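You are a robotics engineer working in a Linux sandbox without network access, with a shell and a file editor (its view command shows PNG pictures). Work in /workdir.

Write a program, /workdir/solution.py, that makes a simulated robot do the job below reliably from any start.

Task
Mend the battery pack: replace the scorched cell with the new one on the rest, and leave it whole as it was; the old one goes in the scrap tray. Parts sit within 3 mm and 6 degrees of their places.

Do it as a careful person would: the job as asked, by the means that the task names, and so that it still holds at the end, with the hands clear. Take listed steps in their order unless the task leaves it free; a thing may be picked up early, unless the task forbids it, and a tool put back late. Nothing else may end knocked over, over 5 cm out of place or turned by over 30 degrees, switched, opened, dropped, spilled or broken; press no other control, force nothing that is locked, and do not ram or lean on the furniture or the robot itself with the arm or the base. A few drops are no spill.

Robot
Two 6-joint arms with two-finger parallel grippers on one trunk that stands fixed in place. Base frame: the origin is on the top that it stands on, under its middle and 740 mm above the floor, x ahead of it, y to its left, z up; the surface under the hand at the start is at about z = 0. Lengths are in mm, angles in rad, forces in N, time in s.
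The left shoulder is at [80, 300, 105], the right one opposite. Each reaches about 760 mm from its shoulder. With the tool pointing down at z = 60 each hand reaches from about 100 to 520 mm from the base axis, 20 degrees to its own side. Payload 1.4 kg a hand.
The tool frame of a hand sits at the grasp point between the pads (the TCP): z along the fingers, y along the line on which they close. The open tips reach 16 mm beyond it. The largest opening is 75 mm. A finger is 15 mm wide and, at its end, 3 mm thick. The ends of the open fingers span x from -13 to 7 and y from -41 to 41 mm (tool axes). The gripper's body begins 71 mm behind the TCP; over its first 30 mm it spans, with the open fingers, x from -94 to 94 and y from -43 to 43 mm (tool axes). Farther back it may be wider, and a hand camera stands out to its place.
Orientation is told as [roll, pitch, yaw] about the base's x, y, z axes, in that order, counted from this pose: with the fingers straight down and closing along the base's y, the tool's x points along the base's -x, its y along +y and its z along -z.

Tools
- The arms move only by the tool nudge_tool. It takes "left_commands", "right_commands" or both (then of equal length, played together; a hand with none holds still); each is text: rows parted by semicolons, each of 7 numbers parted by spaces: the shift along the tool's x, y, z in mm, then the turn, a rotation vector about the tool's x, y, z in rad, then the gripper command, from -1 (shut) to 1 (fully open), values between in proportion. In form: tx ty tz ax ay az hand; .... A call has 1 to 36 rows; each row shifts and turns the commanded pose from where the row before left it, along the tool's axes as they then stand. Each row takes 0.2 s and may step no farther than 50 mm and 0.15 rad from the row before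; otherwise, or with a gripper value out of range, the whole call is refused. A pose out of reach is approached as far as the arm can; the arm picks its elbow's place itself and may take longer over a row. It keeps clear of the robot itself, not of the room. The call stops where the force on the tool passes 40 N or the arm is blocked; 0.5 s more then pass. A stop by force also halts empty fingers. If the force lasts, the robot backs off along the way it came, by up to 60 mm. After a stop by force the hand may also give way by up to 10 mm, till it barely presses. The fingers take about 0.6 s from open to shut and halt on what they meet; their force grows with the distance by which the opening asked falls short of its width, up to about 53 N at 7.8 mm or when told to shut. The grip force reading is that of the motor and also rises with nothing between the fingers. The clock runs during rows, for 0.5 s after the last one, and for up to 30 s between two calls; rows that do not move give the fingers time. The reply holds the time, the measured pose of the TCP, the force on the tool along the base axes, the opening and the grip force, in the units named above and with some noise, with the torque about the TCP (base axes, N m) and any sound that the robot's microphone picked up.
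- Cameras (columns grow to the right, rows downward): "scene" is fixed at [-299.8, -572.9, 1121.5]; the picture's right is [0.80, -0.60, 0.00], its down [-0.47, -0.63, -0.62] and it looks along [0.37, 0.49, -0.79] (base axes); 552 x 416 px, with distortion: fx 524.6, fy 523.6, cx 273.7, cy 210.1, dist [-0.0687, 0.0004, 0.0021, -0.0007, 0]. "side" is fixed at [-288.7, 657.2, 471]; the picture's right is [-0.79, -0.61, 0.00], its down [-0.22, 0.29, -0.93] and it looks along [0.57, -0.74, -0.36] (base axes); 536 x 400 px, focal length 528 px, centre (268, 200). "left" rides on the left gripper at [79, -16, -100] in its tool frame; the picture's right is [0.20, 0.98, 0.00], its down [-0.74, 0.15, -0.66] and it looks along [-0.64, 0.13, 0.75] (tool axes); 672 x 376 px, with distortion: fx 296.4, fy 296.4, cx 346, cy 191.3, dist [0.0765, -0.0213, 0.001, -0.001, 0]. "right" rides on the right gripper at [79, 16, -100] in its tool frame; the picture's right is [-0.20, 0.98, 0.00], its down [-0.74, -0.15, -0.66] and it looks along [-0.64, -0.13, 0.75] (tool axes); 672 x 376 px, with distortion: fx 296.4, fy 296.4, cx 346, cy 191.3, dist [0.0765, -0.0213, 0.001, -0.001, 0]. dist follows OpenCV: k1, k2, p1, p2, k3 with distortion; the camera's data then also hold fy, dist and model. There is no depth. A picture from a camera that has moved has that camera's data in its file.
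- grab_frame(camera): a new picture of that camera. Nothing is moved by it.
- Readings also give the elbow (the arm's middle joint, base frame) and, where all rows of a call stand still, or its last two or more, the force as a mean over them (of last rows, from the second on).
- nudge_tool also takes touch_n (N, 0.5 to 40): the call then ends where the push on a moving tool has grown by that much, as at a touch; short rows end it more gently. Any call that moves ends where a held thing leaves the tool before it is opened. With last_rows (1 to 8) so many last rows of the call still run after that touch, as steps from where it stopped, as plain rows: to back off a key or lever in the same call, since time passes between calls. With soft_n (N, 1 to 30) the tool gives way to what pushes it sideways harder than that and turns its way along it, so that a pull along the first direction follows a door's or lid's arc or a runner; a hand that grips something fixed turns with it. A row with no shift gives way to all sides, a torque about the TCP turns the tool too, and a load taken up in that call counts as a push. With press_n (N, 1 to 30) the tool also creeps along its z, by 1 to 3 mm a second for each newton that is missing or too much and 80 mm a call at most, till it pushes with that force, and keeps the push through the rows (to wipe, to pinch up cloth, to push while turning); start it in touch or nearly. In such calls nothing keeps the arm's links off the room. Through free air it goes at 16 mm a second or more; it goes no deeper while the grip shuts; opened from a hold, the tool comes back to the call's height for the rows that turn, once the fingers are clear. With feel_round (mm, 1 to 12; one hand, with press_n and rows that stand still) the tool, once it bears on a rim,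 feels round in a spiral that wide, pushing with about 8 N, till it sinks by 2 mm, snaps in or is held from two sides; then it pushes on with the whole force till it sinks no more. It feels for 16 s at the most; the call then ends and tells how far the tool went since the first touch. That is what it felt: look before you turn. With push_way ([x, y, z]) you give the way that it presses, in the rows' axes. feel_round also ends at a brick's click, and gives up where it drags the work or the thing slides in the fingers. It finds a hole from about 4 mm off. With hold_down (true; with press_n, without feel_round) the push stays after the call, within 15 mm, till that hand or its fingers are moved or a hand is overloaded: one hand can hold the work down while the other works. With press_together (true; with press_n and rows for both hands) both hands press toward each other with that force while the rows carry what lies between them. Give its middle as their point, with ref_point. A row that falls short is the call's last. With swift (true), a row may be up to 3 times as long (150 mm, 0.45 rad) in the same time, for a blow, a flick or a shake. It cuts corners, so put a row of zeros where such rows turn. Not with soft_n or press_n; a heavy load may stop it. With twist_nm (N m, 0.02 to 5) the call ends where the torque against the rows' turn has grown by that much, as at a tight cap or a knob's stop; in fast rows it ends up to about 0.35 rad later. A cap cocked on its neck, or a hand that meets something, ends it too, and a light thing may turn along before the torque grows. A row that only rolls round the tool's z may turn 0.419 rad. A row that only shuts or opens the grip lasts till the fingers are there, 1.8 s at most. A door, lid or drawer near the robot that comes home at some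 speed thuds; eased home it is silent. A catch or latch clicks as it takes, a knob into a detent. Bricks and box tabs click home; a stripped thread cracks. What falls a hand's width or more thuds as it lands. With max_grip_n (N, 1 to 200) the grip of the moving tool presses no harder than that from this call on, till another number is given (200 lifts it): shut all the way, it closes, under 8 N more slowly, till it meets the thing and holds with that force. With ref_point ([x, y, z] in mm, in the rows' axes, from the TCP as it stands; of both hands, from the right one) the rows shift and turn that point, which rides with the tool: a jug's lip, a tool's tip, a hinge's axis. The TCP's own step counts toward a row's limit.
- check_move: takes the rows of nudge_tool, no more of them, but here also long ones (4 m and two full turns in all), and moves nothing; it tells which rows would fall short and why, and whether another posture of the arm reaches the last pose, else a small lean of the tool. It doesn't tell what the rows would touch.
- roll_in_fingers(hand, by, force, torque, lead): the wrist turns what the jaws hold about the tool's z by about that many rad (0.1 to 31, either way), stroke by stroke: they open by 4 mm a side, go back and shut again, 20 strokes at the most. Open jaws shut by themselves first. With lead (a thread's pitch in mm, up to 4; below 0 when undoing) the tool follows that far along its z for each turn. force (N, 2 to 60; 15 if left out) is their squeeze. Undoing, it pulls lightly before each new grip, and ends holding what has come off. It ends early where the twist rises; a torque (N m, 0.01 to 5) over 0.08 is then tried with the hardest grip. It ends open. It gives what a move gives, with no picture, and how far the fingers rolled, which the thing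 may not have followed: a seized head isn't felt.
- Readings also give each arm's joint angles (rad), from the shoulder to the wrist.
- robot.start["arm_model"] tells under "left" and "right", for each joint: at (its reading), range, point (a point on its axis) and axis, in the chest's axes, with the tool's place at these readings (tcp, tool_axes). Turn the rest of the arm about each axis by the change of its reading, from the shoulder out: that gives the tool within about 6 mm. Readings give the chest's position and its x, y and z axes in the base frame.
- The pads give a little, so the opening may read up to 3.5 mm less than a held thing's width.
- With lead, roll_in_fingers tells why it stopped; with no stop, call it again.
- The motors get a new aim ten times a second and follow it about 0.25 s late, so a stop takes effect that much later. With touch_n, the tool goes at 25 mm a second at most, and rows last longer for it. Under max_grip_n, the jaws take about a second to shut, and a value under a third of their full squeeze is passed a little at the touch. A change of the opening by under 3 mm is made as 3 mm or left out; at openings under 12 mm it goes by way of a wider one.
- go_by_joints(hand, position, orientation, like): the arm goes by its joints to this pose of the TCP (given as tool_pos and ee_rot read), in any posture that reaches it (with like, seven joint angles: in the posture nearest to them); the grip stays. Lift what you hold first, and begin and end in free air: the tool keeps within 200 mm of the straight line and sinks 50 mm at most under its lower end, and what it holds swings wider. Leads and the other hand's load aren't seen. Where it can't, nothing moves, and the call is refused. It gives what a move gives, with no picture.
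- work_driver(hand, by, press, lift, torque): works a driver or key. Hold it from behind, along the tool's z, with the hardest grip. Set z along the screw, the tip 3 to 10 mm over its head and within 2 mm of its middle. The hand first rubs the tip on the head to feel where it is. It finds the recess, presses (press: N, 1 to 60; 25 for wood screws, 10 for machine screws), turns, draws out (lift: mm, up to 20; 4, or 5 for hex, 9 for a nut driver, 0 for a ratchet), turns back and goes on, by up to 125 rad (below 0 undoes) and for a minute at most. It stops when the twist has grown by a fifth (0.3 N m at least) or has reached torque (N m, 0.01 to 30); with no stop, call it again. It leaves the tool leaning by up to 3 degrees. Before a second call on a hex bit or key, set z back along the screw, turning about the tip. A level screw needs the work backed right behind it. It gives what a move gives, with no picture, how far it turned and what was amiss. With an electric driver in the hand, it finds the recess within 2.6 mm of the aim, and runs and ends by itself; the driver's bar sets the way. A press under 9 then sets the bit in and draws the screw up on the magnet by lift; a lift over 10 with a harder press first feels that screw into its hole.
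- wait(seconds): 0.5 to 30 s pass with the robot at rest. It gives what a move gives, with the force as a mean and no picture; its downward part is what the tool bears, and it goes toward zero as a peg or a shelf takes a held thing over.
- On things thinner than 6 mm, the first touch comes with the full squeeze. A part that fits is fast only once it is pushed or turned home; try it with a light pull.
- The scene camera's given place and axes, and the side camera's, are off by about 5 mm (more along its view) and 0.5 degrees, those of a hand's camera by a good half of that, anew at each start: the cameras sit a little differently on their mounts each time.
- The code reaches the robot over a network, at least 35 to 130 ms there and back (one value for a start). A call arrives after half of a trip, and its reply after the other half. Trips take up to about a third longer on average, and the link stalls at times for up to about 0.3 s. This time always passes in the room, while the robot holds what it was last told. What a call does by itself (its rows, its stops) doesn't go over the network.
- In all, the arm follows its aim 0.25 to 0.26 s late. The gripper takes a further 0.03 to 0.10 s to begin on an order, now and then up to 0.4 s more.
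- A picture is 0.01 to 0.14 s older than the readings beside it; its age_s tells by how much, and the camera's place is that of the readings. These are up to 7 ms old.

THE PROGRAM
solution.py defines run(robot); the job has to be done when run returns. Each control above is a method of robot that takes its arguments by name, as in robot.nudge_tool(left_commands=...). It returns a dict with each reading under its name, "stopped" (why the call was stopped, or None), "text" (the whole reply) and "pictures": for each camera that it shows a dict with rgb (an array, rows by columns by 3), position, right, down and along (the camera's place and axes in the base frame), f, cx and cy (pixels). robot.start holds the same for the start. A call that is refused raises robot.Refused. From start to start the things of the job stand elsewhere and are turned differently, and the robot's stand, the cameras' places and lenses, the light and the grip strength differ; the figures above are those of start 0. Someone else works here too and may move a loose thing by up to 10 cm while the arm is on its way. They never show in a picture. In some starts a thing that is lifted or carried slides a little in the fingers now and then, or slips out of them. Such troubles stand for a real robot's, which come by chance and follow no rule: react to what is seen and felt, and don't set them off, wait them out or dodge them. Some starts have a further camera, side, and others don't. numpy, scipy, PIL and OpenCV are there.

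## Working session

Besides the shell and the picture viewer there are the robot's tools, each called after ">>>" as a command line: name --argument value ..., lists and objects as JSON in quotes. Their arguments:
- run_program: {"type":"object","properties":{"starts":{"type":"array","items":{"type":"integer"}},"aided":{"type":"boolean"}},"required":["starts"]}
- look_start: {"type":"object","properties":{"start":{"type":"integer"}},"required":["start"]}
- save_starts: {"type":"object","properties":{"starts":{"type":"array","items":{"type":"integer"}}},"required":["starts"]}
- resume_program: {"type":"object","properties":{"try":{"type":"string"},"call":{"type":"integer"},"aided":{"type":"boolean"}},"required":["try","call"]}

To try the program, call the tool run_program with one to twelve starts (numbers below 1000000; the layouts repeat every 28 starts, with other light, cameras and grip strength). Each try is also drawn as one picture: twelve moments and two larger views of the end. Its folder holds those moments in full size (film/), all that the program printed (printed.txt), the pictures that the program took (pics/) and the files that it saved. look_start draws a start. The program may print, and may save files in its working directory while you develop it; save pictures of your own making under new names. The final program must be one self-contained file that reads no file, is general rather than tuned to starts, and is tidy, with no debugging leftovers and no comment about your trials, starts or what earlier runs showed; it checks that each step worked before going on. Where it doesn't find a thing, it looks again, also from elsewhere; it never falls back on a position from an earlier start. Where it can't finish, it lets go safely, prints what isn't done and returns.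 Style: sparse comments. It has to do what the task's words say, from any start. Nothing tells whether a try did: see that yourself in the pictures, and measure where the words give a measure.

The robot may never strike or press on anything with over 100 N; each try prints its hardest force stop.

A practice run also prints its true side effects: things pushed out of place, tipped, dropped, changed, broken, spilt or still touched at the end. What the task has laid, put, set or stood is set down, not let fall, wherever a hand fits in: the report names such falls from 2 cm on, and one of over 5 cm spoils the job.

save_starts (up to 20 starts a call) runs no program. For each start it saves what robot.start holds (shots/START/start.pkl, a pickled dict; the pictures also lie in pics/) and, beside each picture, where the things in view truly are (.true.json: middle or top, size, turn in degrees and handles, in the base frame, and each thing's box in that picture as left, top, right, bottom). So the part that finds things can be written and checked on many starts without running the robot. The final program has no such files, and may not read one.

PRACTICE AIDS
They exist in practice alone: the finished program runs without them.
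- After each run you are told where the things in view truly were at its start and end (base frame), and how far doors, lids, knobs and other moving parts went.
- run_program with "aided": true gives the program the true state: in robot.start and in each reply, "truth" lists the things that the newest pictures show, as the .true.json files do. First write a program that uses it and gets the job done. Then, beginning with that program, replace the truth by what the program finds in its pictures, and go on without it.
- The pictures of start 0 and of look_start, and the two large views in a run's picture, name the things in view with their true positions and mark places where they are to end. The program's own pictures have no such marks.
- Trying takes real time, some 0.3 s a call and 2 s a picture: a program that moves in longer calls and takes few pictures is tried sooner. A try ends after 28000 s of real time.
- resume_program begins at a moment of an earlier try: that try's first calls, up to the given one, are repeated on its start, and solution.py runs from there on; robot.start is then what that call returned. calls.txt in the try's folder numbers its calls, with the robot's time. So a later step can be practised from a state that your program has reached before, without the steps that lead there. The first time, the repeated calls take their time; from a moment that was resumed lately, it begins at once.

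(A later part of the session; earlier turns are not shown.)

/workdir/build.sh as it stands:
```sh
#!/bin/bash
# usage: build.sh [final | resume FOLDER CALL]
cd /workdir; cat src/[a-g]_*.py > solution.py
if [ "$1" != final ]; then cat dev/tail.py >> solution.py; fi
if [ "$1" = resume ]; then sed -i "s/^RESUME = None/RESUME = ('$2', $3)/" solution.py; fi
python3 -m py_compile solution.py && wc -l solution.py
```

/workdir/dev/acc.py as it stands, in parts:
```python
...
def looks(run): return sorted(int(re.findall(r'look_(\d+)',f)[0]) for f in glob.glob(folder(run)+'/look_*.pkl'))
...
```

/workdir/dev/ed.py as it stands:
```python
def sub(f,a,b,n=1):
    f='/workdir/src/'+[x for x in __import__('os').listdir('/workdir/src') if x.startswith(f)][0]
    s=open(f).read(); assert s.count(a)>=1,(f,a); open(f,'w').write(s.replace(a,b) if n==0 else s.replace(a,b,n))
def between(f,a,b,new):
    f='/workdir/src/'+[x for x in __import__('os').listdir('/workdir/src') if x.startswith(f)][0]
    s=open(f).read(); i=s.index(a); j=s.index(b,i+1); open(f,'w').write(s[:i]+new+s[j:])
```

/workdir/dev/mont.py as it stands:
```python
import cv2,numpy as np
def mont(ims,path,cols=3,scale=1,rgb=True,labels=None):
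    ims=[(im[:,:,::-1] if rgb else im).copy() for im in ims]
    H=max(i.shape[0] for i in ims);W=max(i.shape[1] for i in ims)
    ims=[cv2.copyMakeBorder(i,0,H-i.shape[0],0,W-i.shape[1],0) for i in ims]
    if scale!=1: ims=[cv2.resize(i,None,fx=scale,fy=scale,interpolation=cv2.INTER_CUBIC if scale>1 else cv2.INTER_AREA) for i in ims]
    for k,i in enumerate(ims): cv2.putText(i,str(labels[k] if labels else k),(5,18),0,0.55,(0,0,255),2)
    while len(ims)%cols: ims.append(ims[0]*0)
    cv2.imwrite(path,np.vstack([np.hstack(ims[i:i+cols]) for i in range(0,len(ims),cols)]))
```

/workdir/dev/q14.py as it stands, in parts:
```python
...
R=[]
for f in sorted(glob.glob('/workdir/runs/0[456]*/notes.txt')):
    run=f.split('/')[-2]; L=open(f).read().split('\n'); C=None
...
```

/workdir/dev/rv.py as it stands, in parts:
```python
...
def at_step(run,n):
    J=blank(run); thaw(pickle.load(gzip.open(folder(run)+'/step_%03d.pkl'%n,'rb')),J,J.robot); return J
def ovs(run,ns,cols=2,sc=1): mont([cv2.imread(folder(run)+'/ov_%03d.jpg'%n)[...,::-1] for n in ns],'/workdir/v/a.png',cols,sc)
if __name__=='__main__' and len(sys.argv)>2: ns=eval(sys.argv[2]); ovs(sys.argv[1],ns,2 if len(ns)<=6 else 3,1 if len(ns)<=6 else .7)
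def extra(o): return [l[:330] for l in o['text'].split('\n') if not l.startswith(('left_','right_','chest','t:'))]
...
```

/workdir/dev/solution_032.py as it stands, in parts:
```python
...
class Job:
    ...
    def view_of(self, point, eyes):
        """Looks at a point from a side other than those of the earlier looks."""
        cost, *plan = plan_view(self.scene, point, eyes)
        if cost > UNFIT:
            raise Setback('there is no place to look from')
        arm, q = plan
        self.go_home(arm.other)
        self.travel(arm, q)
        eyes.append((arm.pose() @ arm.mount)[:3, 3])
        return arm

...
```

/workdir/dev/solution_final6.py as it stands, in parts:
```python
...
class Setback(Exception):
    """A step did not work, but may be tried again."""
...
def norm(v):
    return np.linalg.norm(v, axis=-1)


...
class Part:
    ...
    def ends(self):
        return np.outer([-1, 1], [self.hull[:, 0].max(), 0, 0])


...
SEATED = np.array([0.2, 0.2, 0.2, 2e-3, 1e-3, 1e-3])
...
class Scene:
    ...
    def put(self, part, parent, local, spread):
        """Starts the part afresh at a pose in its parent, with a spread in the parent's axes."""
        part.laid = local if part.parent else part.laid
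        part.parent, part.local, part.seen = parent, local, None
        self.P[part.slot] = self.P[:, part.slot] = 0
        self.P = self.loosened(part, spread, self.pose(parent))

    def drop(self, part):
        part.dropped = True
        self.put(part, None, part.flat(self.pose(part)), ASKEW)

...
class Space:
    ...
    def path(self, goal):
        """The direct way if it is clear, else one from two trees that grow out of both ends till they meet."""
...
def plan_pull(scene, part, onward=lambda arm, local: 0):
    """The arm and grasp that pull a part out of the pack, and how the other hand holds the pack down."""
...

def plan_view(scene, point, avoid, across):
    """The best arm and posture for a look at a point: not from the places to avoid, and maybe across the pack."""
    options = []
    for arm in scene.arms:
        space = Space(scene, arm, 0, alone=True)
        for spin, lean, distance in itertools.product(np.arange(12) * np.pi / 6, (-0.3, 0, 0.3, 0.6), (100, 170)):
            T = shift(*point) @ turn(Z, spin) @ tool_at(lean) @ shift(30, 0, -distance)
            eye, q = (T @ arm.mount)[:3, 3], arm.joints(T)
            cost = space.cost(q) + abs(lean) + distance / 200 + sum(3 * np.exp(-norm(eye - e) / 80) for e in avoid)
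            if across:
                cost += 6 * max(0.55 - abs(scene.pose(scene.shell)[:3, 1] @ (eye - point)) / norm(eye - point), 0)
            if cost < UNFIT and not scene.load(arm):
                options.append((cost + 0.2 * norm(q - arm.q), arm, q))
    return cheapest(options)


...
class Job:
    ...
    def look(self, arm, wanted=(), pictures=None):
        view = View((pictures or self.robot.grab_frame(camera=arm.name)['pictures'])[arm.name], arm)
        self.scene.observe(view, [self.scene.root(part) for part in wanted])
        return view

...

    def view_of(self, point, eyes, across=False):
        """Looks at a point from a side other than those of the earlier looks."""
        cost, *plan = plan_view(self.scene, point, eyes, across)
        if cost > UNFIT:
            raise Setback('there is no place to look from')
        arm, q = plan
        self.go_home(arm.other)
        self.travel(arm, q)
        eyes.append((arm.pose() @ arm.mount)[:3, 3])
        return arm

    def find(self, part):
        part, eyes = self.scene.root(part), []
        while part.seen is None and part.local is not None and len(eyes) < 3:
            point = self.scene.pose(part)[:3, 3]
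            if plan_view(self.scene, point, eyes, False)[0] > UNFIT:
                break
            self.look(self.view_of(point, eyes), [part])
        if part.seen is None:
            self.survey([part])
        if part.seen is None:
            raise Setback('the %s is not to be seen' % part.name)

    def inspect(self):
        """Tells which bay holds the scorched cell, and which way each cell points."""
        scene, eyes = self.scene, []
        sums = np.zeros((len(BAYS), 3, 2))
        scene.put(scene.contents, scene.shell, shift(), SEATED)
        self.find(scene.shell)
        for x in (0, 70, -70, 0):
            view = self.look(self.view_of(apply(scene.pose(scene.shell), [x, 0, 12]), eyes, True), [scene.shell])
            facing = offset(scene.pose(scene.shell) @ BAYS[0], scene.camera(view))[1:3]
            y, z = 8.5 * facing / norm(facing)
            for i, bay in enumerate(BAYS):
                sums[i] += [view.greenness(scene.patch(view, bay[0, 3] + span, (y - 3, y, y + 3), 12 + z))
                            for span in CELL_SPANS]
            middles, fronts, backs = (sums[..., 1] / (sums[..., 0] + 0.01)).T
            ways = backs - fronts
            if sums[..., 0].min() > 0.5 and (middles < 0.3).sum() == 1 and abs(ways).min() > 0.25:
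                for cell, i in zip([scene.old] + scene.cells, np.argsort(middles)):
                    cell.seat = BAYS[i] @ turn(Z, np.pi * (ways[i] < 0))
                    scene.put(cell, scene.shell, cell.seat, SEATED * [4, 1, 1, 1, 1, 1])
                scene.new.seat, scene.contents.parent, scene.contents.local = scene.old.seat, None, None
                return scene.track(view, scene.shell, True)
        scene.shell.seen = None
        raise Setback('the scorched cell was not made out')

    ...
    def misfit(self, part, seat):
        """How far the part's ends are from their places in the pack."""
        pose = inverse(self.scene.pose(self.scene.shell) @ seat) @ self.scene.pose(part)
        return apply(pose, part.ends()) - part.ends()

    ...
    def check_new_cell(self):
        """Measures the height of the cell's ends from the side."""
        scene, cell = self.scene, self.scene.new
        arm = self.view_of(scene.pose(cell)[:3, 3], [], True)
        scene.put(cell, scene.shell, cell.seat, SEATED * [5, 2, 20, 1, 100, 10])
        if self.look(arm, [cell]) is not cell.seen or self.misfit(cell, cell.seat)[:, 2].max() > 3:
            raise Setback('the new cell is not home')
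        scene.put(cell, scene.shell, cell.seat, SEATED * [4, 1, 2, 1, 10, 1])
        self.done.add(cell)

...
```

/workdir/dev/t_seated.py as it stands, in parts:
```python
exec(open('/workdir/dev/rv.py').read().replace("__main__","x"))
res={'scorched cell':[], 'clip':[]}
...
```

```bash
cd /workdir && cat > dev/t_seated2.py <<'E'
exec(open('/workdir/dev/rv.py').read().replace("__main__","x"))
import re
k=t=0
for run in sorted(glob.glob('/workdir/runs/0[4-6][0-9]_*')):
    if not os.path.exists(run+'/notes.txt'): continue
    L=open(run+'/notes.txt').read().split('\n')
    for i,l in enumerate(L):
        if 'STEP take out the scorched' in l:
            n=int(l.split()[0])
            try: J=at_step(os.path.basename(run),n)
            except Exception as e: break
            t+=1; k+=J.scene.old.seen is not None
            if J.scene.old.seen is None: print(os.path.basename(run),n,L[i-1][:150])
            break
print(k,t)
E
timeout 550 python3 dev/t_seated2.py | tail -40; grep -h "too tight" runs/0*/printed.txt | sort | uniq -c; grep -l "too tight" runs/0[4-6]*/printed.txt
```

```text
59 59
     15 Could not take off a clip this time: the clip sits too tight.
      5 Could not take out the scorched cell this time: the scorched cell sits too tight.
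      2 Trying again to take off a clip: the clip sits too tight.
runs/053_start3016/printed.txt
runs/059_start4009/printed.txt
runs/063_start4009/printed.txt
runs/063_start5015/printed.txt
runs/068_start3036/printed.txt
```

```bash
cd /workdir && python3 - <<'E'
exec(open('/workdir/dev/ed.py').read())
sub('f', '''def plan_view(scene, point, avoid, across):
    """The best arm and posture for a look at a point: not from the places to avoid, and maybe across the pack."""''',
'''def plan_view(scene, point, avoid, sides=()):
    """The best arm and posture for a look at a point: not from the places to avoid, maybe from a side of the pack."""''')
sub('f', '''            if across:
                cost += 6 * max(0.55 - abs(scene.pose(scene.shell)[:3, 1] @ (eye - point)) / norm(eye - point), 0)
''', '''            if sides:
                slant = scene.pose(scene.shell)[:3, 1] @ (eye - point) / norm(eye - point)
                cost += 6 * max(0.55 - max(side * slant for side in sides), 0)
''')
sub('g', '''    def view_of(self, point, eyes, across=False):
        """Looks at a point from a side other than those of the earlier looks."""
        cost, *plan = plan_view(self.scene, point, eyes, across)''', '''    def view_of(self, point, eyes, sides=()):
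        """Looks at a point from a place other than those of the earlier looks."""
        cost, *plan = plan_view(self.scene, point, eyes, sides)''')
sub('g', "plan_view(self.scene, point, eyes, False)", "plan_view(self.scene, point, eyes)")
sub('g', "[x, 0, 12]), eyes, True), [scene.shell])", "[x, 0, 12]), eyes, (-1, 1)), [scene.shell])")
sub('g', '''    def inspect(self):''', '''    def looks_across(self, part):
        """Looks at a part in the pack from one side and then from the other; tells each time whether it showed."""
        pose, eyes, sides = self.scene.pose(part), [], (-1, 1)
        for _ in range(2):
            yield self.look(self.view_of(pose[:3, 3], eyes, sides), [part]) is part.seen
            sides = [-np.sign(self.scene.pose(self.scene.shell)[:3, 1] @ (eyes[0] - pose[:3, 3]))]

    def inspect(self):''')
sub('g', '''        self.find(scene.shell)
        cost, *plan = plan_pull(scene, part, lambda''', '''        self.find(scene.shell)
        if self.misses and part is not scene.new and not any(self.looks_across(part)):
            scene.drop(part)
            raise Setback('the %s has come loose' % part.name)
        cost, *plan = plan_pull(scene, part, lambda''')
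between('g', '''        """Measures the height of the cell's ends from the side."""''', '''            raise Setback('the new cell is not home')''',
'''        """Measures the height of the cell's ends."""
        scene, cell = self.scene, self.scene.new
        scene.put(cell, scene.shell, cell.seat, SEATED * [5, 8, 20, 1, 100, 20])
        if sum(self.looks_across(cell)) == 0 or self.misfit(cell, cell.seat)[:, 2].max() > 2:
''')
E
./build.sh; awk 'length>120' src/*.py; grep -n "plan_view\|view_of" src/*.py dev/*.py | cut -c1-150
```

```text
2142 solution.py
src/f_plan.py:334:def plan_view(scene, point, avoid, sides=()):
src/g_task.py:50:    def view_of(self, point, eyes, sides=()):
src/g_task.py:52:        cost, *plan = plan_view(self.scene, point, eyes, sides)
src/g_task.py:65:            if plan_view(self.scene, point, eyes)[0] > UNFIT:
src/g_task.py:67:            self.look(self.view_of(point, eyes), [part])
src/g_task.py:77:            yield self.look(self.view_of(pose[:3, 3], eyes, sides), [part]) is part.seen
src/g_task.py:87:            view = self.look(self.view_of(apply(scene.pose(scene.shell), [x, 0, 12]), eyes, (-1, 1)), [scene.shell])
dev/p2.py:38:    S=s.scene; s.view_of(S.pose(S.shell)[:3,3],[]); order=list(RNG.permutation(4)); f=np.pi*RNG.integers(2)
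dev/solution_032.py:1199:def plan_view(scene, point, avoid):
dev/solution_032.py:1261:    def view_of(self, point, eyes):
dev/solution_032.py:1263:        cost, *plan = plan_view(self.scene, point, eyes)
dev/solution_032.py:1275:            self.look(self.view_of(self.scene.pose(part)[:3, 3], eyes), [part])
dev/solution_032.py:1291:            view = self.look(self.view_of(apply(scene.pose(scene.shell), [x, 0, 12]), eyes))
dev/solution_032.py:1623:        self.check_new_cell(self.view_of(scene.pose(cell)[:3, 3], []))
dev/solution_final1.py:1293:def plan_view(scene, point, avoid, across):
dev/solution_final1.py:1357:    def view_of(self, point, eyes, across=False):
dev/solution_final1.py:1359:        cost, *plan = plan_view(self.scene, point, eyes, across)
dev/solution_final1.py:1371:            self.look(self.view_of(self.scene.pose(part)[:3, 3], eyes), [part])
dev/solution_final1.py:1384:            view = self.look(self.view_of(apply(scene.pose(scene.shell), [x, 0, 12]), eyes, True), [scene.shell])
dev/solution_final1.py:1736:        arm = self.view_of(scene.pose(cell)[:3, 3], [], True)
dev/solution_final2.py:1314:def plan_view(scene, point, avoid, across):
dev/solution_final2.py:1378:    def view_of(self, point, eyes, across=False):
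dev/solution_final2.py:1380:        cost, *plan = plan_view(self.scene, point, eyes, across)
dev/solution_final2.py:1393:            if plan_view(self.scene, point, eyes, False)[0] > UNFIT:
dev/solution_final2.py:1395:            self.look(self.view_of(point, eyes), [part])
dev/solution_final2.py:1408:            view = self.look(self.view_of(apply(scene.pose(scene.shell), [x, 0, 12]), eyes, True), [scene.shell])
dev/solution_final2.py:1763:        arm = self.view_of(scene.pose(cell)[:3, 3], [], True)
dev/solution_final3.py:1316:def plan_view(scene, point, avoid, across):
dev/solution_final3.py:1380:    def view_of(self, point, eyes, across=False):
dev/solution_final3.py:1382:        cost, *plan = plan_view(self.scene, point, eyes, across)
dev/solution_final3.py:1395:            if plan_view(self.scene, point, eyes, False)[0] > UNFIT:
dev/solution_final3.py:1397:            self.look(self.view_of(point, eyes), [part])
dev/solution_final3.py:1410:            view = self.look(self.view_of(apply(scene.pose(scene.shell), [x, 0, 12]), eyes, True), [scene.shell])
dev/solution_final3.py:1765:        arm = self.view_of(scene.pose(cell)[:3, 3], [], True)
dev/solution_final4.py:1317:def plan_view(scene, point, avoid, across):
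dev/solution_final4.py:1381:    def view_of(self, point, eyes, across=False):
dev/solution_final4.py:1383:        cost, *plan = plan_view(self.scene, point, eyes, across)
dev/solution_final4.py:1396:            if plan_view(self.scene, point, eyes, False)[0] > UNFIT:
dev/solution_final4.py:1398:            self.look(self.view_of(point, eyes), [part])
dev/solution_final4.py:1411:            view = self.look(self.view_of(apply(scene.pose(scene.shell), [x, 0, 12]), eyes, True), [scene.shell])
dev/solution_final4.py:1766:        arm = self.view_of(scene.pose(cell)[:3, 3], [], True)
dev/solution_final5.py:1320:def plan_view(scene, point, avoid, across):
dev/solution_final5.py:1384:    def view_of(self, point, eyes, across=False):
dev/solution_final5.py:1386:        cost, *plan = plan_view(self.scene, point, eyes, across)
dev/solution_final5.py:1399:            if plan_view(self.scene, point, eyes, False)[0] > UNFIT:
dev/solution_final5.py:1401:            self.look(self.view_of(point, eyes), [part])
dev/solution_final5.py:1414:            view = self.look(self.view_of(apply(scene.pose(scene.shell), [x, 0, 12]), eyes, True), [scene.shell])
dev/solution_final5.py:1770:        arm = self.view_of(scene.pose(cell)[:3, 3], [], True)
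dev/solution_final6.py:1352:def plan_view(scene, point, avoid, across):
dev/solution_final6.py:1417:    def view_of(self, point, eyes, across=False):
dev/solution_final6.py:1419:        cost, *plan = plan_view(self.scene, point, eyes, across)
dev/solution_final6.py:1432:            if plan_view(self.scene, point, eyes, False)[0] > UNFIT:
dev/solution_final6.py:1434:            self.look(self.view_of(point, eyes), [part])
dev/solution_final6.py:1447:            view = self.look(self.view_of(apply(scene.pose(scene.shell), [x, 0, 12]), eyes, True), [scene.shell])
dev/solution_final6.py:1810:        arm = self.view_of(scene.pose(cell)[:3, 3], [], True)
```

>>> run_program --starts '[3036,3041,6052,6057]' --aided true

```text
start 3036: the program ran to its end; ended at 618 s after 318 calls; force stops 0; side effects: none; picture: runs/071_start3036/film.png
truly, at the start (base frame, mm): battery shell middle [417.0, -17.0, 8.0], turned -119.0 degrees; cell middle [518.0, 329.0, 9.0], turned -139.0 degrees; battery lid middle [411.0, -14.0, 15.0], turned -119.0 degrees; lid clip middle [462.0, 77.0, 15.0], turned -119.0 degrees; lid clip middle [361.0, -105.0, 15.0], turned -119.0 degrees; scrap tray top [388.0, -283.0, 4.0], turned -65.0 degrees; scrap tray middle [388.0, -283.0, 14.0], turned -65.0 degrees; rest middle [370.0, 260.0, 7.0], turned -90.0 degrees; orange keycap middle [331.0, 522.0, 12.0], turned -90.0 degrees; red keycap middle [273.0, 522.0, 12.0], turned -90.0 degrees; thumb nut middle [390.0, 580.0, 12.0], turned 0.0 degrees; switch plate middle [450.0, 580.0, 16.0], turned -90.0 degrees; keycap board middle [365.0, 580.0, 7.0], turned -90.0 degrees; leaflet middle [635.0, -27.0, 133.0], turned -92.0 degrees
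truly, at the end (base frame, mm): battery shell middle [415.0, -15.0, 8.0], turned -119.0 degrees; cell middle [393.0, -42.0, 12.0], turned -119.0 degrees; battery lid middle [410.0, -11.0, 15.0], turned -119.0 degrees; lid clip middle [460.0, 79.0, 15.0], turned -119.0 degrees; lid clip middle [359.0, -103.0, 15.0], turned -119.0 degrees; scorched cell middle [387.0, -285.0, 13.0], turned -96.0 degrees; scrap tray top [388.0, -283.0, 4.0], turned -65.0 degrees; rest middle [370.0, 260.0, 7.0], turned -90.0 degrees; scrap tray middle [388.0, -283.0, 14.0], turned -65.0 degrees
The pack is mended.

start 3041: the program ran to its end; ended at 754 s after 370 calls; force stops 0; side effects: none; picture: runs/071_start3041/film.png
truly, at the start (base frame, mm): battery shell middle [282.0, -156.0, 8.0], turned -94.0 degrees; cell middle [305.0, 143.0, 9.0], turned -160.0 degrees; battery lid middle [276.0, -155.0, 15.0], turned -94.0 degrees; lid clip middle [283.0, -52.0, 15.0], turned -94.0 degrees; lid clip middle [268.0, -259.0, 15.0], turned -94.0 degrees; scrap tray top [286.0, -439.0, 4.0], turned -115.0 degrees; orange keycap middle [331.0, 322.0, 12.0], turned -90.0 degrees; thumb nut middle [390.0, 380.0, 12.0], turned 0.0 degrees; switch plate middle [450.0, 380.0, 16.0], turned -90.0 degrees; keycap board middle [365.0, 380.0, 7.0], turned -90.0 degrees; purple keycap middle [331.0, 380.0, 12.0], turned -90.0 degrees; red keycap middle [273.0, 322.0, 12.0], turned -90.0 degrees; leaflet middle [588.0, -308.0, 133.0], turned -104.0 degrees; blue keycap middle [273.0, 380.0, 12.0], turned -90.0 degrees; green keycap middle [331.0, 438.0, 12.0], turned -90.0 degrees; scrap tray middle [286.0, -439.0, 14.0], turned -115.0 degrees
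truly, at the end (base frame, mm): battery shell middle [281.0, -155.0, 8.0], turned -94.0 degrees; cell middle [272.0, -188.0, 12.0], turned -94.0 degrees; battery lid middle [275.0, -154.0, 15.0], turned -94.0 degrees; lid clip middle [283.0, -51.0, 15.0], turned -95.0 degrees; lid clip middle [267.0, -258.0, 15.0], turned -94.0 degrees; scorched cell middle [286.0, -440.0, 13.0], turned 65.0 degrees; scrap tray top [286.0, -439.0, 4.0], turned -115.0 degrees; red keycap middle [273.0, 322.0, 12.0], turned -90.0 degrees; blue keycap middle [273.0, 380.0, 12.0], turned -90.0 degrees; orange keycap middle [331.0, 322.0, 12.0], turned -90.0 degrees
Could not put in the new cell this time: the new cell is not where it was.
Could not put in the new cell this time: the new cell is not home.
Could not press the new cell home this time: the new cell is not home.
The pack is mended.

start 6052: the program ran to its end; ended at 648 s after 311 calls; force stops 0; side effects: none; picture: runs/071_start6052/film.png
truly, at the start (base frame, mm): battery shell middle [304.0, -145.0, 8.0], turned -73.0 degrees; cell middle [433.0, 94.0, 9.0], turned 151.0 degrees; battery lid middle [298.0, -147.0, 15.0], turned -73.0 degrees; lid clip middle [267.0, -48.0, 15.0], turned -73.0 degrees; lid clip middle [329.0, -246.0, 15.0], turned -73.0 degrees; scrap tray top [333.0, -389.0, 4.0], turned 152.0 degrees; orange keycap middle [331.0, 322.0, 12.0], turned -90.0 degrees; thumb nut middle [390.0, 380.0, 12.0], turned 0.0 degrees; switch plate middle [450.0, 380.0, 16.0], turned -90.0 degrees; keycap board middle [365.0, 380.0, 7.0], turned -90.0 degrees; purple keycap middle [331.0, 380.0, 12.0], turned -90.0 degrees; scrap tray middle [333.0, -389.0, 14.0], turned 152.0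 degrees; red keycap middle [273.0, 322.0, 12.0], turned -90.0 degrees; leaflet middle [586.0, -301.0, 133.0], turned -102.0 degrees; blue keycap middle [273.0, 380.0, 12.0], turned -90.0 degrees; green keycap middle [331.0, 438.0, 12.0], turned -90.0 degrees
truly, at the end (base frame, mm): battery shell middle [302.0, -141.0, 8.0], turned -73.0 degrees; cell middle [306.0, -176.0, 12.0], turned -73.0 degrees; battery lid middle [295.0, -142.0, 15.0], turned -73.0 degrees; lid clip middle [265.0, -43.0, 15.0], turned -73.0 degrees; lid clip middle [327.0, -242.0, 15.0], turned -73.0 degrees; scorched cell middle [333.0, -392.0, 13.0], turned -119.0 degrees; scrap tray top [333.0, -389.0, 4.0], turned 152.0 degrees; red keycap middle [273.0, 322.0, 12.0], turned -90.0 degrees; blue keycap middle [273.0, 380.0, 12.0], turned -90.0 degrees; orange keycap middle [331.0, 322.0, 12.0], turned -90.0 degrees; scrap tray middle [333.0, -389.0, 14.0], turned 152.0 degrees; purple keycap middle [331.0, 380.0, 12.0], turned -90.0 degrees
Could not take out the scorched cell this time: the right hand lost its load.
The pack is mended.

start 6057: the program ran to its end; ended at 611 s after 297 calls; force stops 0; side effects: none; picture: runs/071_start6057/film.png
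truly, at the start (base frame, mm): battery shell middle [358.0, -49.0, 8.0], turned -47.0 degrees; cell middle [166.0, -139.0, 9.0], turned -74.0 degrees; battery lid middle [353.0, -54.0, 15.0], turned -47.0 degrees; lid clip middle [283.0, 23.0, 15.0], turned -47.0 degrees; lid clip middle [424.0, -130.0, 15.0], turned -47.0 degrees; scrap tray top [278.0, -229.0, 4.0], turned -83.0 degrees; scrap tray middle [278.0, -229.0, 14.0], turned -83.0 degrees; leaflet middle [499.0, 37.0, 133.0], turned -46.0 degrees; rest middle [78.0, 92.0, 7.0], turned -45.0 degrees; switch plate middle [-92.0, 375.0, 16.0], turned -45.0 degrees
truly, at the end (base frame, mm): battery shell middle [355.0, -52.0, 8.0], turned -48.0 degrees; cell middle [373.0, -81.0, 12.0], turned -48.0 degrees; battery lid middle [350.0, -57.0, 15.0], turned -48.0 degrees; lid clip middle [280.0, 20.0, 15.0], turned -48.0 degrees; lid clip middle [420.0, -134.0, 15.0], turned -47.0 degrees; scorched cell middle [278.0, -231.0, 13.0], turned 97.0 degrees; scrap tray top [278.0, -229.0, 4.0], turned -83.0 degrees; scrap tray middle [278.0, -229.0, 14.0], turned -83.0 degrees
The pack is mended.
```

```bash
cd /workdir && for s in 3036 6052; do echo == $s; awk '/STEP take out the scor/{f=1} /STEP put in the new/{f=0} f{print substr($0,1,190)}' runs/071_start$s/notes.txt; done; for s in 3036 3041 6052 6057; do echo == $s;  awk '/check_new_cell/{f=1} f{print substr($0,1,190)} /STEP/{f=0}' runs/071_start$s/notes.txt; done
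```

```text
== 3036
120 284.5 STEP take out the scorched cell
120 284.5 pull_out scorched cell scrap tray .
120 284.5 find pack
120 284.5 hold_down left cell T(-27,-4,23|-71,t29) 0
120 284.5 hover left cell T(-27,-4,23|-71,t29)
122 291.4   look l pack OK [ 0.3 -0.4 -0.2] [-0.2 -0.1  0.1] pack+conn+cell+cell+scor 0.85; scra 0.99; lid 1.00; clip 1.00; clip 1.00 0.2s cel(-15,-1,0|-0)
122 291.4 descend left cell T(-27,-4,23|-71,t29) 12 1
124 294.1   look l pack OK [ 1.1 -0.1  0.2] [ 0.  -0.1 -0.1] pack+conn+cell+cell 0.79; scra 0.98; lid 1.00; clip 0.93; clip 1.00 0.3s cel(-15,-1,0|-0)
126 296.5   settle True [-0.2 -0.2  0.1] [0.2 0.3 0.3]
128 300.1   push l -35 [247.3  71.3  28.4] F [ 1. -1. 32.] other z 423.8 [-1.  1.  3.]
128 300.1 close_on right scorched cell T(5,-0,12|-0,t16) 30.8
128 300.1 hover right scorched cell T(5,-0,12|-0,t16)
130 303.9   look r pack OK [-4.7  0.1  0.6] [ 0.1  0.7 -0. ] pack+conn+cell+cell+scor 0.78; lid 1.00; clip 0.80 0.3s cel(-14,-1,0|-0)
130 303.9 descend right scorched cell T(5,-0,12|-0,t16) 22 1.2
132 306.5   look r pack OK [-0.2  0.3  0.4] [ 0.1  0.  -0. ] pack+conn+cell+cell+scor 0.75; lid 0.99 0.3s cel(-14,-1,0|-0)
133 307.8   settle True [ 0.2 -0.1 -0.8] [-0.1  0.2  0.3]
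135 310.5   settle True [1.1 0.2 0.8] [-0.1  0.1  0.2]
136 312.0   grip r 0 16.6
137 313.2   push r 8 [220.6 -27.7  26.3] F [-1. -2. -8.] other z 28.2 [ 2.  1. 35.]
138 314.4   push r 12 [221.2 -27.7  26.7] F [ -1.  -2. -10.] other z 28.2 [ 0.  1. 34.]
139 315.5   push r 16 [221.4 -27.5  26.9] F [ -2.  -4. -11.] other z 28.2 [ 0.  0. 34.]
140 316.6   push r 19 [221.8 -26.8  28.8] F [ -2.  -2. -12.] other z 28.2 [ 1. -0. 34.]
141 317.8   push r 23 [236.6  -1.3  65.8] F [ 1.  0. -2.] other z 28.3 [ 0. -1. 34.]
142 319.9 withdraw
145 323.8   look l pack OK [-1.   0.1 -0.1] [0.1 0.1 0.2] pack+conn+cell+cell 0.73; scor 0.87; lid 1.00 0.3s cel(-15,-0,0|-0)
145 323.8 STEP lay the scorched cell in the tray
145 323.8 find scrap tray
146 328.1 lay_down right scrap tray T(0,0,13|-30,t0)
146 328.1 hover right scrap tray T(4,-2,26|-30,t16)
148 332.1   look r scrap tray OK [-2.2  0.3 -0. ] [-0.2  0.1  0.1] scor 0.76; pack+conn+cell+cell+cell 0.57; scra 1.00; clip 1.00 0.3s sco(-16,-3,2|-0)
149 334.5   settle True [-0.4 -2.   0.1] [0.1 0.2 0.3]
150 336.2 release right . T(372,-287,13|-96,t0) .
151 337.8   grip r 31 30.6
153 339.7   look r scorched cell MISS [-0.3 -1.8  0.2] [-0.3 -0.   0. ] pack+conn+cell+cell 0.58; scra 0.98; lid 0.72; clip 0.98 0.8s sco(-15,-2,0|0)
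== 6052
118 294.1 STEP take out the scorched cell
118 294.1 pull_out scorched cell scrap tray .
118 294.1 find pack
118 294.1 hold_down left cell T(15,2,24|90,t19) 0
118 294.1 hover left cell T(15,2,24|90,t19)
120 299.1   look l pack OK [-0.9 -1.8 -0.2] [-0.1  0.  -0.1] pack+conn+cell+cell+cell+scor 0.94; scra 1.00 0.3s cel(-15,4,0|1)
120 299.1 descend left cell T(15,2,24|90,t19) 12 1
122 302.0   look l pack OK [-0.2  0.9 -0. ] [ 0.2  0.1 -0. ] pack+conn+cell+cell+cell+scor 0.86; scra 1.00 0.3s cel(-15,4,0|1)
123 303.5   settle True [ 0.2 -0.1  1.6] [-0.   0.   0.2]
125 307.1   push l -35 [162.3  -4.   28. ] F [-2.  0. 23.] other z 428.6 [-0. -1.  2.]
125 307.1 close_on right scorched cell T(5,0,14|180,t32) 30.8
125 307.1 hover right scorched cell T(5,0,14|180,t32)
127 313.8   look r pack OK [-1.4  0.5 -2.1] [ 0.3  0.4 -0.1] pack+conn+cell+cell+scor 0.88; clip 1.00 0.3s cel(-15,3,0|1)
127 313.8 descend right scorched cell T(5,0,14|180,t32) 22 1.2
129 316.5   look r pack OK [-0.1 -0.8 -0.7] [0. 0. 0.] pack+conn+cell+cell+scor 0.86; clip 0.91 0.3s cel(-15,3,0|1)
131 319.1   settle True [-0.5  0.1  0.1] [-0.2  0.1  0.1]
132 321.1   settle True [ 0.  -1.2 -0. ] [-0.2  0.1  0.5]
133 322.7   grip r 0 17.0
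134 324.0   push r 8 [191.3 -66.2  27.3] F [ 2. -1. -7.] other z 27.6 [-2. -1. 25.]
135 325.2   push r 12 [191.7 -65.8  27.8] F [  1.  -2. -10.] other z 27.6 [-1. -1. 25.]
136 326.6   push r 16 [199.2 -46.1  62.8] F [ 0. -1. -2.] other z 27.7 [-1. -1. 24.]
137 327.8   ! nudge_tool stopped in row 1 (right hand): the held thing left the tool; the commanded pose is now the measured one None 
137 327.8 SETBACK the right hand lost its load
137 327.8 recover
137 327.8 withdraw
140 331.6 STEP take up the fallen scorched cell
140 331.6 retrieve scorched cell
140 331.6 find scorched cell
143 340.8   look l scorched cell MISS [-1.3  0.3 -0.4] [ 0.1  0.2 -0. ] pack+conn+cell+cell+cell 0.90; scra 1.00 0.8s sco(-106,-32,-0|4)
147 355.4   look r scorched cell OK [  3.9 101.1  -0.1] [ -1.3   0.3 175.4] pack+conn+cell+cell+cell 0.86; scor 1.00; lid 0.95; clip 0.97; clip 1.00 0.6s sco(-12,6,-0|-0)
147 355.4 find scrap tray
147 355.4 find scorched cell
147 355.4 find scrap tray
147 355.4 pick scorched cell scrap tray .
147 355.4 find scorched cell
147 355.4 close_on right scorched cell T(-2,0,12|180,t0) 39.8
147 355.4 hover right scorched cell T(-2,0,12|180,t0)
149 360.1   look r scorched cell OK [ 0.3  2.5 -1. ] [  -1.5    0.1 -179.4] pack+conn+cell+cell 0.87; scor 1.00; new  0.94; lid 0.82; clip 1.00 0.5s sco(-13,5,-2|0)
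152 371.8   look r scorched cell OK [ 2.7 -0.5  2.8] [ 2.1 -0.6  0.3] pack+conn+cell+cell 0.82; scor 0.86 0.3s sco(-13,4,0|1)
154 373.7   look r scorched cell OK [-0.7  0.7  0. ] [ 0.2  0.4 -0. ] pack+conn+cell+cell 0.85; scor 0.97; clip 1.00 0.2s sco(-13,4,0|1)
154 373.7 descend right scorched cell T(-2,0,12|180,t0) 22 1.2
156 376.2   look r scorched cell OK [ 0.3 -0.4  0.3] [-0.   0.4  0.1] pack+conn+cell+cell 0.70; scor 0.87 0.2s sco(-13,4,0|1)
157 377.6   settle True [ 0.5 -0.3 -0.7] [-0.1 -0.9  0.2]
158 379.4   settle True [0.3 0.7 0.1] [-0.3 -0.2 -0.3]
159 381.1   grip r 0 16.7
160 383.1 lay_down right scrap tray T(0,0,13|-90,t0)
160 383.1 hover right scrap tray T(0,3,25|90,t0)
162 388.0   look r scrap tray OK [-1.3 -3.  -1.3] [-0.1  0.2  0.7] scor 0.78; scra 1.00 0.3s sco(-8,4,3|0)
163 390.9   settle True [ 0.7 -0.3  0.8] [-0.1  0.1  0.1]
164 392.8 release right . T(324,-389,13|-119,t0) .
165 394.2   grip r 31 30.8
167 396.2   look r scorched cell OK [2.5 0.5 0.4] [-0.1  0.  -0.3] scra 0.97; scor 0.85 0.3s sco(-8,1,0|0)
== 3036
202 424.9 check_new_cell
205 432.7   look l pack OK [2.8 3.3 0.3] [ 0.3 -0.3  0.2] pack+conn+cell+cell+cell+new  0.85; lid 0.97; clip 1.00 0.3s cel(-14,-1,1|-0)
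209 445.9   look r pack OK [ 0.4 -2.4  0.4] [-0.3 -0.   0.1] pack+conn+cell+cell+cell+new  0.91; lid 0.89; clip 1.00 0.3s cel(-15,-0,1|-0)
209 445.9   misfit [-0.   0.1  0.3 -0.  -0.   0.4]
209 445.9 STEP put on the lid
== 3041
184 413.2 check_new_cell
186 416.6   look r pack OK [ 0.3  1.2 -1.5] [-0.1 -0.2  0.1] pack+conn+cell+cell+cell+new  0.86; lid 1.00; clip 0.68; clip 1.00 0.3s cel(-1,2,1|-0)
189 427.6   look l pack OK [ 2.1 -2.8  1. ] [-0.2 -0.4 -0.2] pack+conn+cell+cell+new  0.89; scra 1.00; lid 0.76; clip 1.00 0.3s cel(-2,1,1|-1)
189 427.6   misfit [ 2.2 -0.4 -0.2  0.9 -1.1 12.8]
189 427.6 SETBACK the new cell is not home
189 427.6 recover
189 427.6 withdraw
189 427.6 STEP press the new cell home
199 442.7 check_new_cell
202 454.2   look r pack OK [-0.7 -0.   0.1] [-0.1  0.1  0. ] pack+conn+cell+cell+cell+new  0.85; lid 1.00; clip 0.71; clip 1.00 0.3s cel(-1,2,1|-0)
205 465.4   look l pack OK [ 0.1 -1.2  0. ] [-0.2 -0.  -0.2] pack+conn+cell+cell+new  0.89; scra 0.94; lid 0.76; clip 1.00 0.3s cel(-1,2,1|-0)
205 465.4   misfit [ 1.7 -0.2  0.1  0.5 -0.4 12.8]
205 465.4 SETBACK the new cell is not home
205 465.4 recover
205 465.4 withdraw
205 465.4 STEP press the new cell home
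265 581.2 check_new_cell
268 589.1   look r pack OK [-0.5  2.9  0.1] [0.3 0.  0. ] pack+conn+cell+cell+cell+new  0.87; lid 1.00; clip 0.72; clip 1.00 0.5s cel(-1,1,1|-0)
271 600.6   look l pack OK [ 0.2 -2.2 -0.1] [-0.2  0.  -0.3] pack+conn+cell+cell+new  0.89; scra 1.00; lid 0.76; clip 1.00 0.2s cel(-2,1,1|-1)
271 600.6   misfit [-1.3 -0.   0.2 -1.3  0.1  0.2]
271 600.6 STEP put on the lid
== 6052
191 440.9 check_new_cell
193 446.1   look r pack OK [-2.  -2.5 -0.2] [-0.2  0.2 -0.2] pack+conn+cell+cell+cell+new  0.79; lid 0.83; clip 1.00 0.3s cel(-14,5,0|1)
197 459.6   look l pack OK [-0.8  2.2  0.9] [0.2 0.2 0.1] pack+conn+cell+cell+cell+new  0.88; scra 1.00; scor 0.61 0.3s cel(-14,5,0|1)
197 459.6   misfit [-0.1 -0.1  0.4 -0.1 -0.5  0.1]
197 459.6 STEP put on the lid
== 6057
192 433.3 check_new_cell
195 442.0   look r pack OK [ 0.7 -1.6  0.7] [-0.2 -0.1 -0. ] pack+conn+cell+cell+cell+new  0.85; scra 1.00; clip 1.00; clip 1.00 0.3s cel(-14,3,1|-0)
197 449.6   look r pack OK [-1.1  3.4  0.1] [0.2 0.1 0.1] pack+conn+cell+cell+new  0.88; scra 0.98; scor 0.78; lid 0.93 0.3s cel(-63,51,1|0)
197 449.6   misfit [-1.2  0.5 -0.1 -1.2  0.5 -0. ]
197 449.6 STEP put on the lid
```

```bash
cd /workdir && awk '/STEP put in the new/{f=1} /STEP put on the lid/{f=0} f{print substr($0,1,190)}' runs/071_start3041/notes.txt
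```

```text
148 345.8 STEP put in the new cell
148 345.8 find pack
148 345.8 pick new cell pack .
148 345.8 find new cell
149 353.2 close_on left new cell T(7,-0,12|-0,t24) 39.8
149 353.2 hover left new cell T(7,-0,12|-0,t24)
151 357.3   look l new cell MISS [ 0.6 -0.1 -0. ] [-0.  -0.1  0. ]  0.3s new(8,294,4|-11)
151 357.3 SETBACK the new cell is not where it was
151 357.3 recover
151 357.3 withdraw
151 357.3 STEP put in the new cell
151 357.3 find pack
151 357.3 pick new cell pack .
151 357.3 find new cell
153 362.9   look l new cell OK [ 51.3 282.5  -5.1] [-0.1 -1.8 18.1] scra 0.94; new  0.81; lid 0.84; clip 1.00; clip 0.82 0.5s new(-0,7,-1|7)
154 368.3 close_on right new cell T(7,-0,12|-0,t24) 39.8
154 368.3 hover right new cell T(7,-0,12|-0,t24)
156 372.9   look r new cell OK [-3.   6.2  1.9] [ 0.4  1.1 -6.7] conn 0.93; new  0.97; clip 0.98 0.3s new(3,-0,-2|-0)
158 374.8   look r new cell OK [-1.2  0.   0.7] [-0.1  0.5 -0. ] conn+cell 0.73; new  0.99; clip 0.98 0.2s new(4,-0,-2|-0)
158 374.8 descend right new cell T(7,-0,12|-0,t24) 22 1.2
160 377.4   look r new cell OK [0.6 0.5 1.1] [ 0.1  0.1 -0.1] pack+conn+cell 0.84; new  0.86; clip 0.90 0.3s new(4,0,-1|-0)
161 378.8   settle True [ 0.1  0.5 -0.9] [ 0.4 -0.3 -0.2]
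163 381.6   settle True [0.8 0.3 3.1] [ 0.4 -0.7 -0. ]
164 383.2   grip r 0 16.5
165 385.2 hover right pack T(40,-0,27|-0,t25)
167 390.2   look r pack OK [-1.7 -1.4 -0.1] [-0.3  0.2  0. ] new  0.77; pack+conn+cell 0.79; lid 0.95; clip 0.85 0.3s new(-2,4,-2|-0) cel(-2,-1,0|-1)
167 390.2 descend right pack T(40,-1,26|-0,t25) 22 2
169 392.6   look r pack OK [-0.2  0.6  0.1] [0.1 0.  0.1] new  0.65; pack+conn+cell 0.87; lid 0.55; clip 0.78 0.3s new(-2,4,-2|-1) cel(-2,-0,0|-1)
170 394.0   settle True [ 1.   0.2 -1.3] [ 0.3 -0.   0.1]
170 394.0 lower right new cell T(34,0,12|0,t0) 12 7
174 398.4   settle True [-0.   0.1 -0.7] [ 0.  -0.   0.1]
175 400.2 press_in right new cell T(34,0,12|0,t0) 30
177 403.2   push r -10 [286.6 -50.3  31. ] F [0. 2. 8.] other z 441.6 [0. 1. 2.]
178 404.4   push r -18 [285.5 -51.7  27.4] F [ 1.  3. 16.] other z 441.6 [0. 1. 2.]
179 405.6   push r -24 [283.9 -53.1  25.8] F [ 0.  2. 21.] other z 441.6 [-0.  1.  2.]
180 406.8   push r -30 [282.9 -54.1  21.8] F [ 1.  3. 26.] other z 441.7 [0. 0. 2.]
181 408.2   push r -3 [286.9 -49.9  27.9] F [-2.  0.  8.] other z 441.7 [0. 0. 2.]
181 408.2 release right pack T(34,0,12|0,t0) .
183 411.2   grip r 30 30.5
184 413.2 check_new_cell
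186 416.6   look r pack OK [ 0.3  1.2 -1.5] [-0.1 -0.2  0.1] pack+conn+cell+cell+cell+new  0.86; lid 1.00; clip 0.68; clip 1.00 0.3s cel(-1,2,1|-0)
189 427.6   look l pack OK [ 2.1 -2.8  1. ] [-0.2 -0.4 -0.2] pack+conn+cell+cell+new  0.89; scra 1.00; lid 0.76; clip 1.00 0.3s cel(-2,1,1|-1)
189 427.6   misfit [ 2.2 -0.4 -0.2  0.9 -1.1 12.8]
189 427.6 SETBACK the new cell is not home
189 427.6 recover
189 427.6 withdraw
189 427.6 STEP press the new cell home
189 427.6 hold_down left new cell T(17,1,29|111,t10) 0
189 427.6 hover left new cell T(17,1,29|111,t10)
191 430.6   look l pack OK [0.3 0.6 0.4] [ 0.1 -0.1  0.3] pack+conn+cell+cell+new  0.67; scra 0.98; scor 0.90; lid 0.99; clip 0.98 0.3s cel(-1,2,1|-0)
191 430.6 descend left new cell T(17,1,29|111,t10) 12 1
193 433.3   look l pack OK [-0.2  0.5 -0. ] [ 0.1 -0.   0. ] pack+conn+cell+cell+new  0.66; scra 0.97; scor 0.81; lid 1.00; clip 1.00 0.3s cel(-2,2,1|-0)
195 435.9   settle True [-0.2  0.8  1.3] [ 0.2 -0.1 -0.1]
197 439.7   push l -35 [290.8 -51.6  39.5] F [-1.  0. 29.] other z 435.0 [-0.  1.  3.]
197 439.7 withdraw
199 442.7 check_new_cell
202 454.2   look r pack OK [-0.7 -0.   0.1] [-0.1  0.1  0. ] pack+conn+cell+cell+cell+new  0.85; lid 1.00; clip 0.71; clip 1.00 0.3s cel(-1,2,1|-0)
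205 465.4   look l pack OK [ 0.1 -1.2  0. ] [-0.2 -0.  -0.2] pack+conn+cell+cell+new  0.89; scra 0.94; lid 0.76; clip 1.00 0.3s cel(-1,2,1|-0)
205 465.4   misfit [ 1.7 -0.2  0.1  0.5 -0.4 12.8]
205 465.4 SETBACK the new cell is not home
205 465.4 recover
205 465.4 withdraw
205 465.4 STEP press the new cell home
205 465.4 pull_out new cell pack .
205 465.4 find pack
205 465.4 hold_down left cell T(-8,1,23|-111,t29) 0
205 465.4 hover left cell T(-8,1,23|-111,t29)
207 475.6   look l pack OK [-0.5  2.  -0.1] [0.3 0.1 0.2] pack+conn+cell+cell+cell+new  0.85; clip 0.87; clip 1.00 0.3s cel(-1,2,1|-0)
207 475.6 descend left cell T(-8,1,23|-111,t29) 12 1
209 478.5   look l pack OK [ 0.5 -0.1 -0.4] [-0.  -0.1 -0. ] pack+conn+cell+cell+cell+new  0.85; clip 1.00 0.3s cel(-1,2,1|-0)
210 479.9   settle True [ 0.2 -0.1 -0.1] [-0.   0.5 -0.2]
212 483.5   push l -35 [254.5  35.2  29.1] F [ 1.  0. 29.] other z 436.5 [ 0. -0.  0.]
212 483.5 close_on right new cell T(6,0,14|180,t40) 30.8
212 483.5 hover right new cell T(6,0,14|180,t40)
214 490.3   look r pack OK [ 0.7 -1.8 -0.5] [-0.2 -0.2  0.1] pack+conn+cell+cell+new  0.86; lid 0.98 0.3s cel(-1,2,1|-0)
214 490.3 descend right new cell T(6,0,14|180,t40) 22 1.2
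216 493.0   look r pack OK [ 0.3 -0.1 -0.1] [-0.  0.  0.] pack+conn+cell+cell+new  0.89; lid 1.00 0.3s cel(-1,2,1|-0)
218 495.4   settle True [0.4 0.2 0.7] [0.4 0.3 0. ]
219 497.4   settle True [-0.8 -0.6  0.1] [0.4 0.3 0.2]
220 499.0   grip r 0 17.0
221 500.2   push r 8 [290.  -42.8  40.5] F [-1. -2. -3.] other z 28.9 [-1.  1. 31.]
222 501.4   push r 12 [291.3 -30.   62.3] F [ 1. -0. -2.] other z 28.9 [-0. -0. 30.]
223 503.3 withdraw
226 507.3   look l pack OK [ 0.3  0.  -0. ] [ 0.1  0.  -0.1] pack+conn+cell+cell+cell 0.79; new  0.71; clip 1.00 0.3s cel(-2,1,1|-1)
226 507.3 STEP put in the new cell
226 507.3 find pack
226 507.3 park new cell pack .
227 511.8 lay_down right . T(435,130,9|-67,t0)
229 518.5   look r new cell OK [-0.4 -0.4  0.3] [ 0.   0.1 -0. ] new  0.63; pack+conn+cell+cell 0.81 0.2s new(-0,0,3|-1)
231 522.1   settle True [ 0.4  0.5 -1.2] [ 0.1  0.1 -0.1]
232 523.9 release right . T(436,132,9|-67,t0) .
233 525.5   grip r 31 30.8
235 527.5   look r new cell OK [-0.2 -0.7 -0.1] [-0.2  0.   0.2] pack+conn+cell+cell 0.81; new  0.85; clip 0.92 0.3s new(1,0,-0|0)
235 527.5 find pack
235 527.5 pick new cell pack .
235 527.5 find new cell
236 534.8 close_on left new cell T(-4,0,12|180,t8) 39.8
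236 534.8 hover left new cell T(-4,0,12|180,t8)
238 538.8   look l new cell OK [-0.   0.  -0.2] [-0.2 -0.1 -0.1] pack+conn+cell+cell 0.70; scra 0.96; scor 0.75; new  0.97; clip 1.00 0.3s new(1,0,-0|-0)
238 538.8 descend left new cell T(-4,0,12|180,t8) 22 1.2
240 541.3   look l new cell OK [ 0.5  0.1 -0.1] [ 0.   0.  -0.2] pack+conn+cell 0.76; scra 0.95; scor 0.89; new  0.91; clip 1.00 0.3s new(1,0,-0|-0)
241 542.7   settle True [-0.5 -0.9  0.1] [ 0.3 -0.1 -0. ]
243 545.5   settle True [ 0.1  0.7 -0.1] [ 0.2 -0.1 -0.2]
244 547.1   grip l 0 16.7
245 549.1 hover left pack T(30,0,24|180,t8)
247 552.3   look l pack OK [-0.4  0.4  0.7] [-0.1 -0.   0.4] new  0.85; pack+conn+cell 0.81; scra 0.92; scor 0.68; lid 0.85; clip 1.00 0.3s new(-1,0,1|-1) cel(-2,1,1|-1)
247 552.3 descend left pack T(30,-0,23|-180,t8) 22 2
249 554.3   look l pack OK [ 0.2 -0.2 -0.3] [-0. -0. -0.] new  0.68; pack+conn+cell 0.84; scra 0.95; scor 0.74; lid 0.96; clip 0.92 0.2s new(-0,1,0|-0) cel(-2,1,1|-1)
250 555.6   settle True [-0.4  1.2 -3. ] [ 0.4  0.3 -0. ]
250 555.6 lower left new cell T(34,0,12|0,t0) 12 7
254 560.0   settle True [-0.   0.2 -0.4] [ 0.1  0.1 -0. ]
255 561.9 press_in left new cell T(34,0,12|0,t0) 30
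257 565.0   push l -10 [284.9 -39.7  30.4] F [ 1. -3. 11.] other z 438.0 [1. 0. 2.]
258 566.2   push l -18 [284.7 -39.1  24.9] F [ 1. -1. 15.] other z 438.0 [-0.  1.  2.]
259 567.5   push l -24 [284.7 -38.9  21.4] F [-2.  2. 21.] other z 438.0 [-0. -0.  2.]
260 568.6   push l -30 [283.9 -37.6  19.4] F [-2.  1. 26.] other z 438.0 [-0. -0.  2.]
261 570.0   push l -3 [285.  -39.2  22.6] F [-0.  3.  3.] other z 438.0 [0. 0. 2.]
261 570.0 release left pack T(34,0,12|0,t0) .
263 577.6   grip l 31 23.2
264 579.2   grip l 21 20.2
265 581.2 check_new_cell
268 589.1   look r pack OK [-0.5  2.9  0.1] [0.3 0.  0. ] pack+conn+cell+cell+cell+new  0.87; lid 1.00; clip 0.72; clip 1.00 0.5s cel(-1,1,1|-0)
271 600.6   look l pack OK [ 0.2 -2.2 -0.1] [-0.2  0.  -0.3] pack+conn+cell+cell+new  0.89; scra 1.00; lid 0.76; clip 1.00 0.2s cel(-2,1,1|-1)
271 600.6   misfit [-1.3 -0.   0.2 -1.3  0.1  0.2]
```

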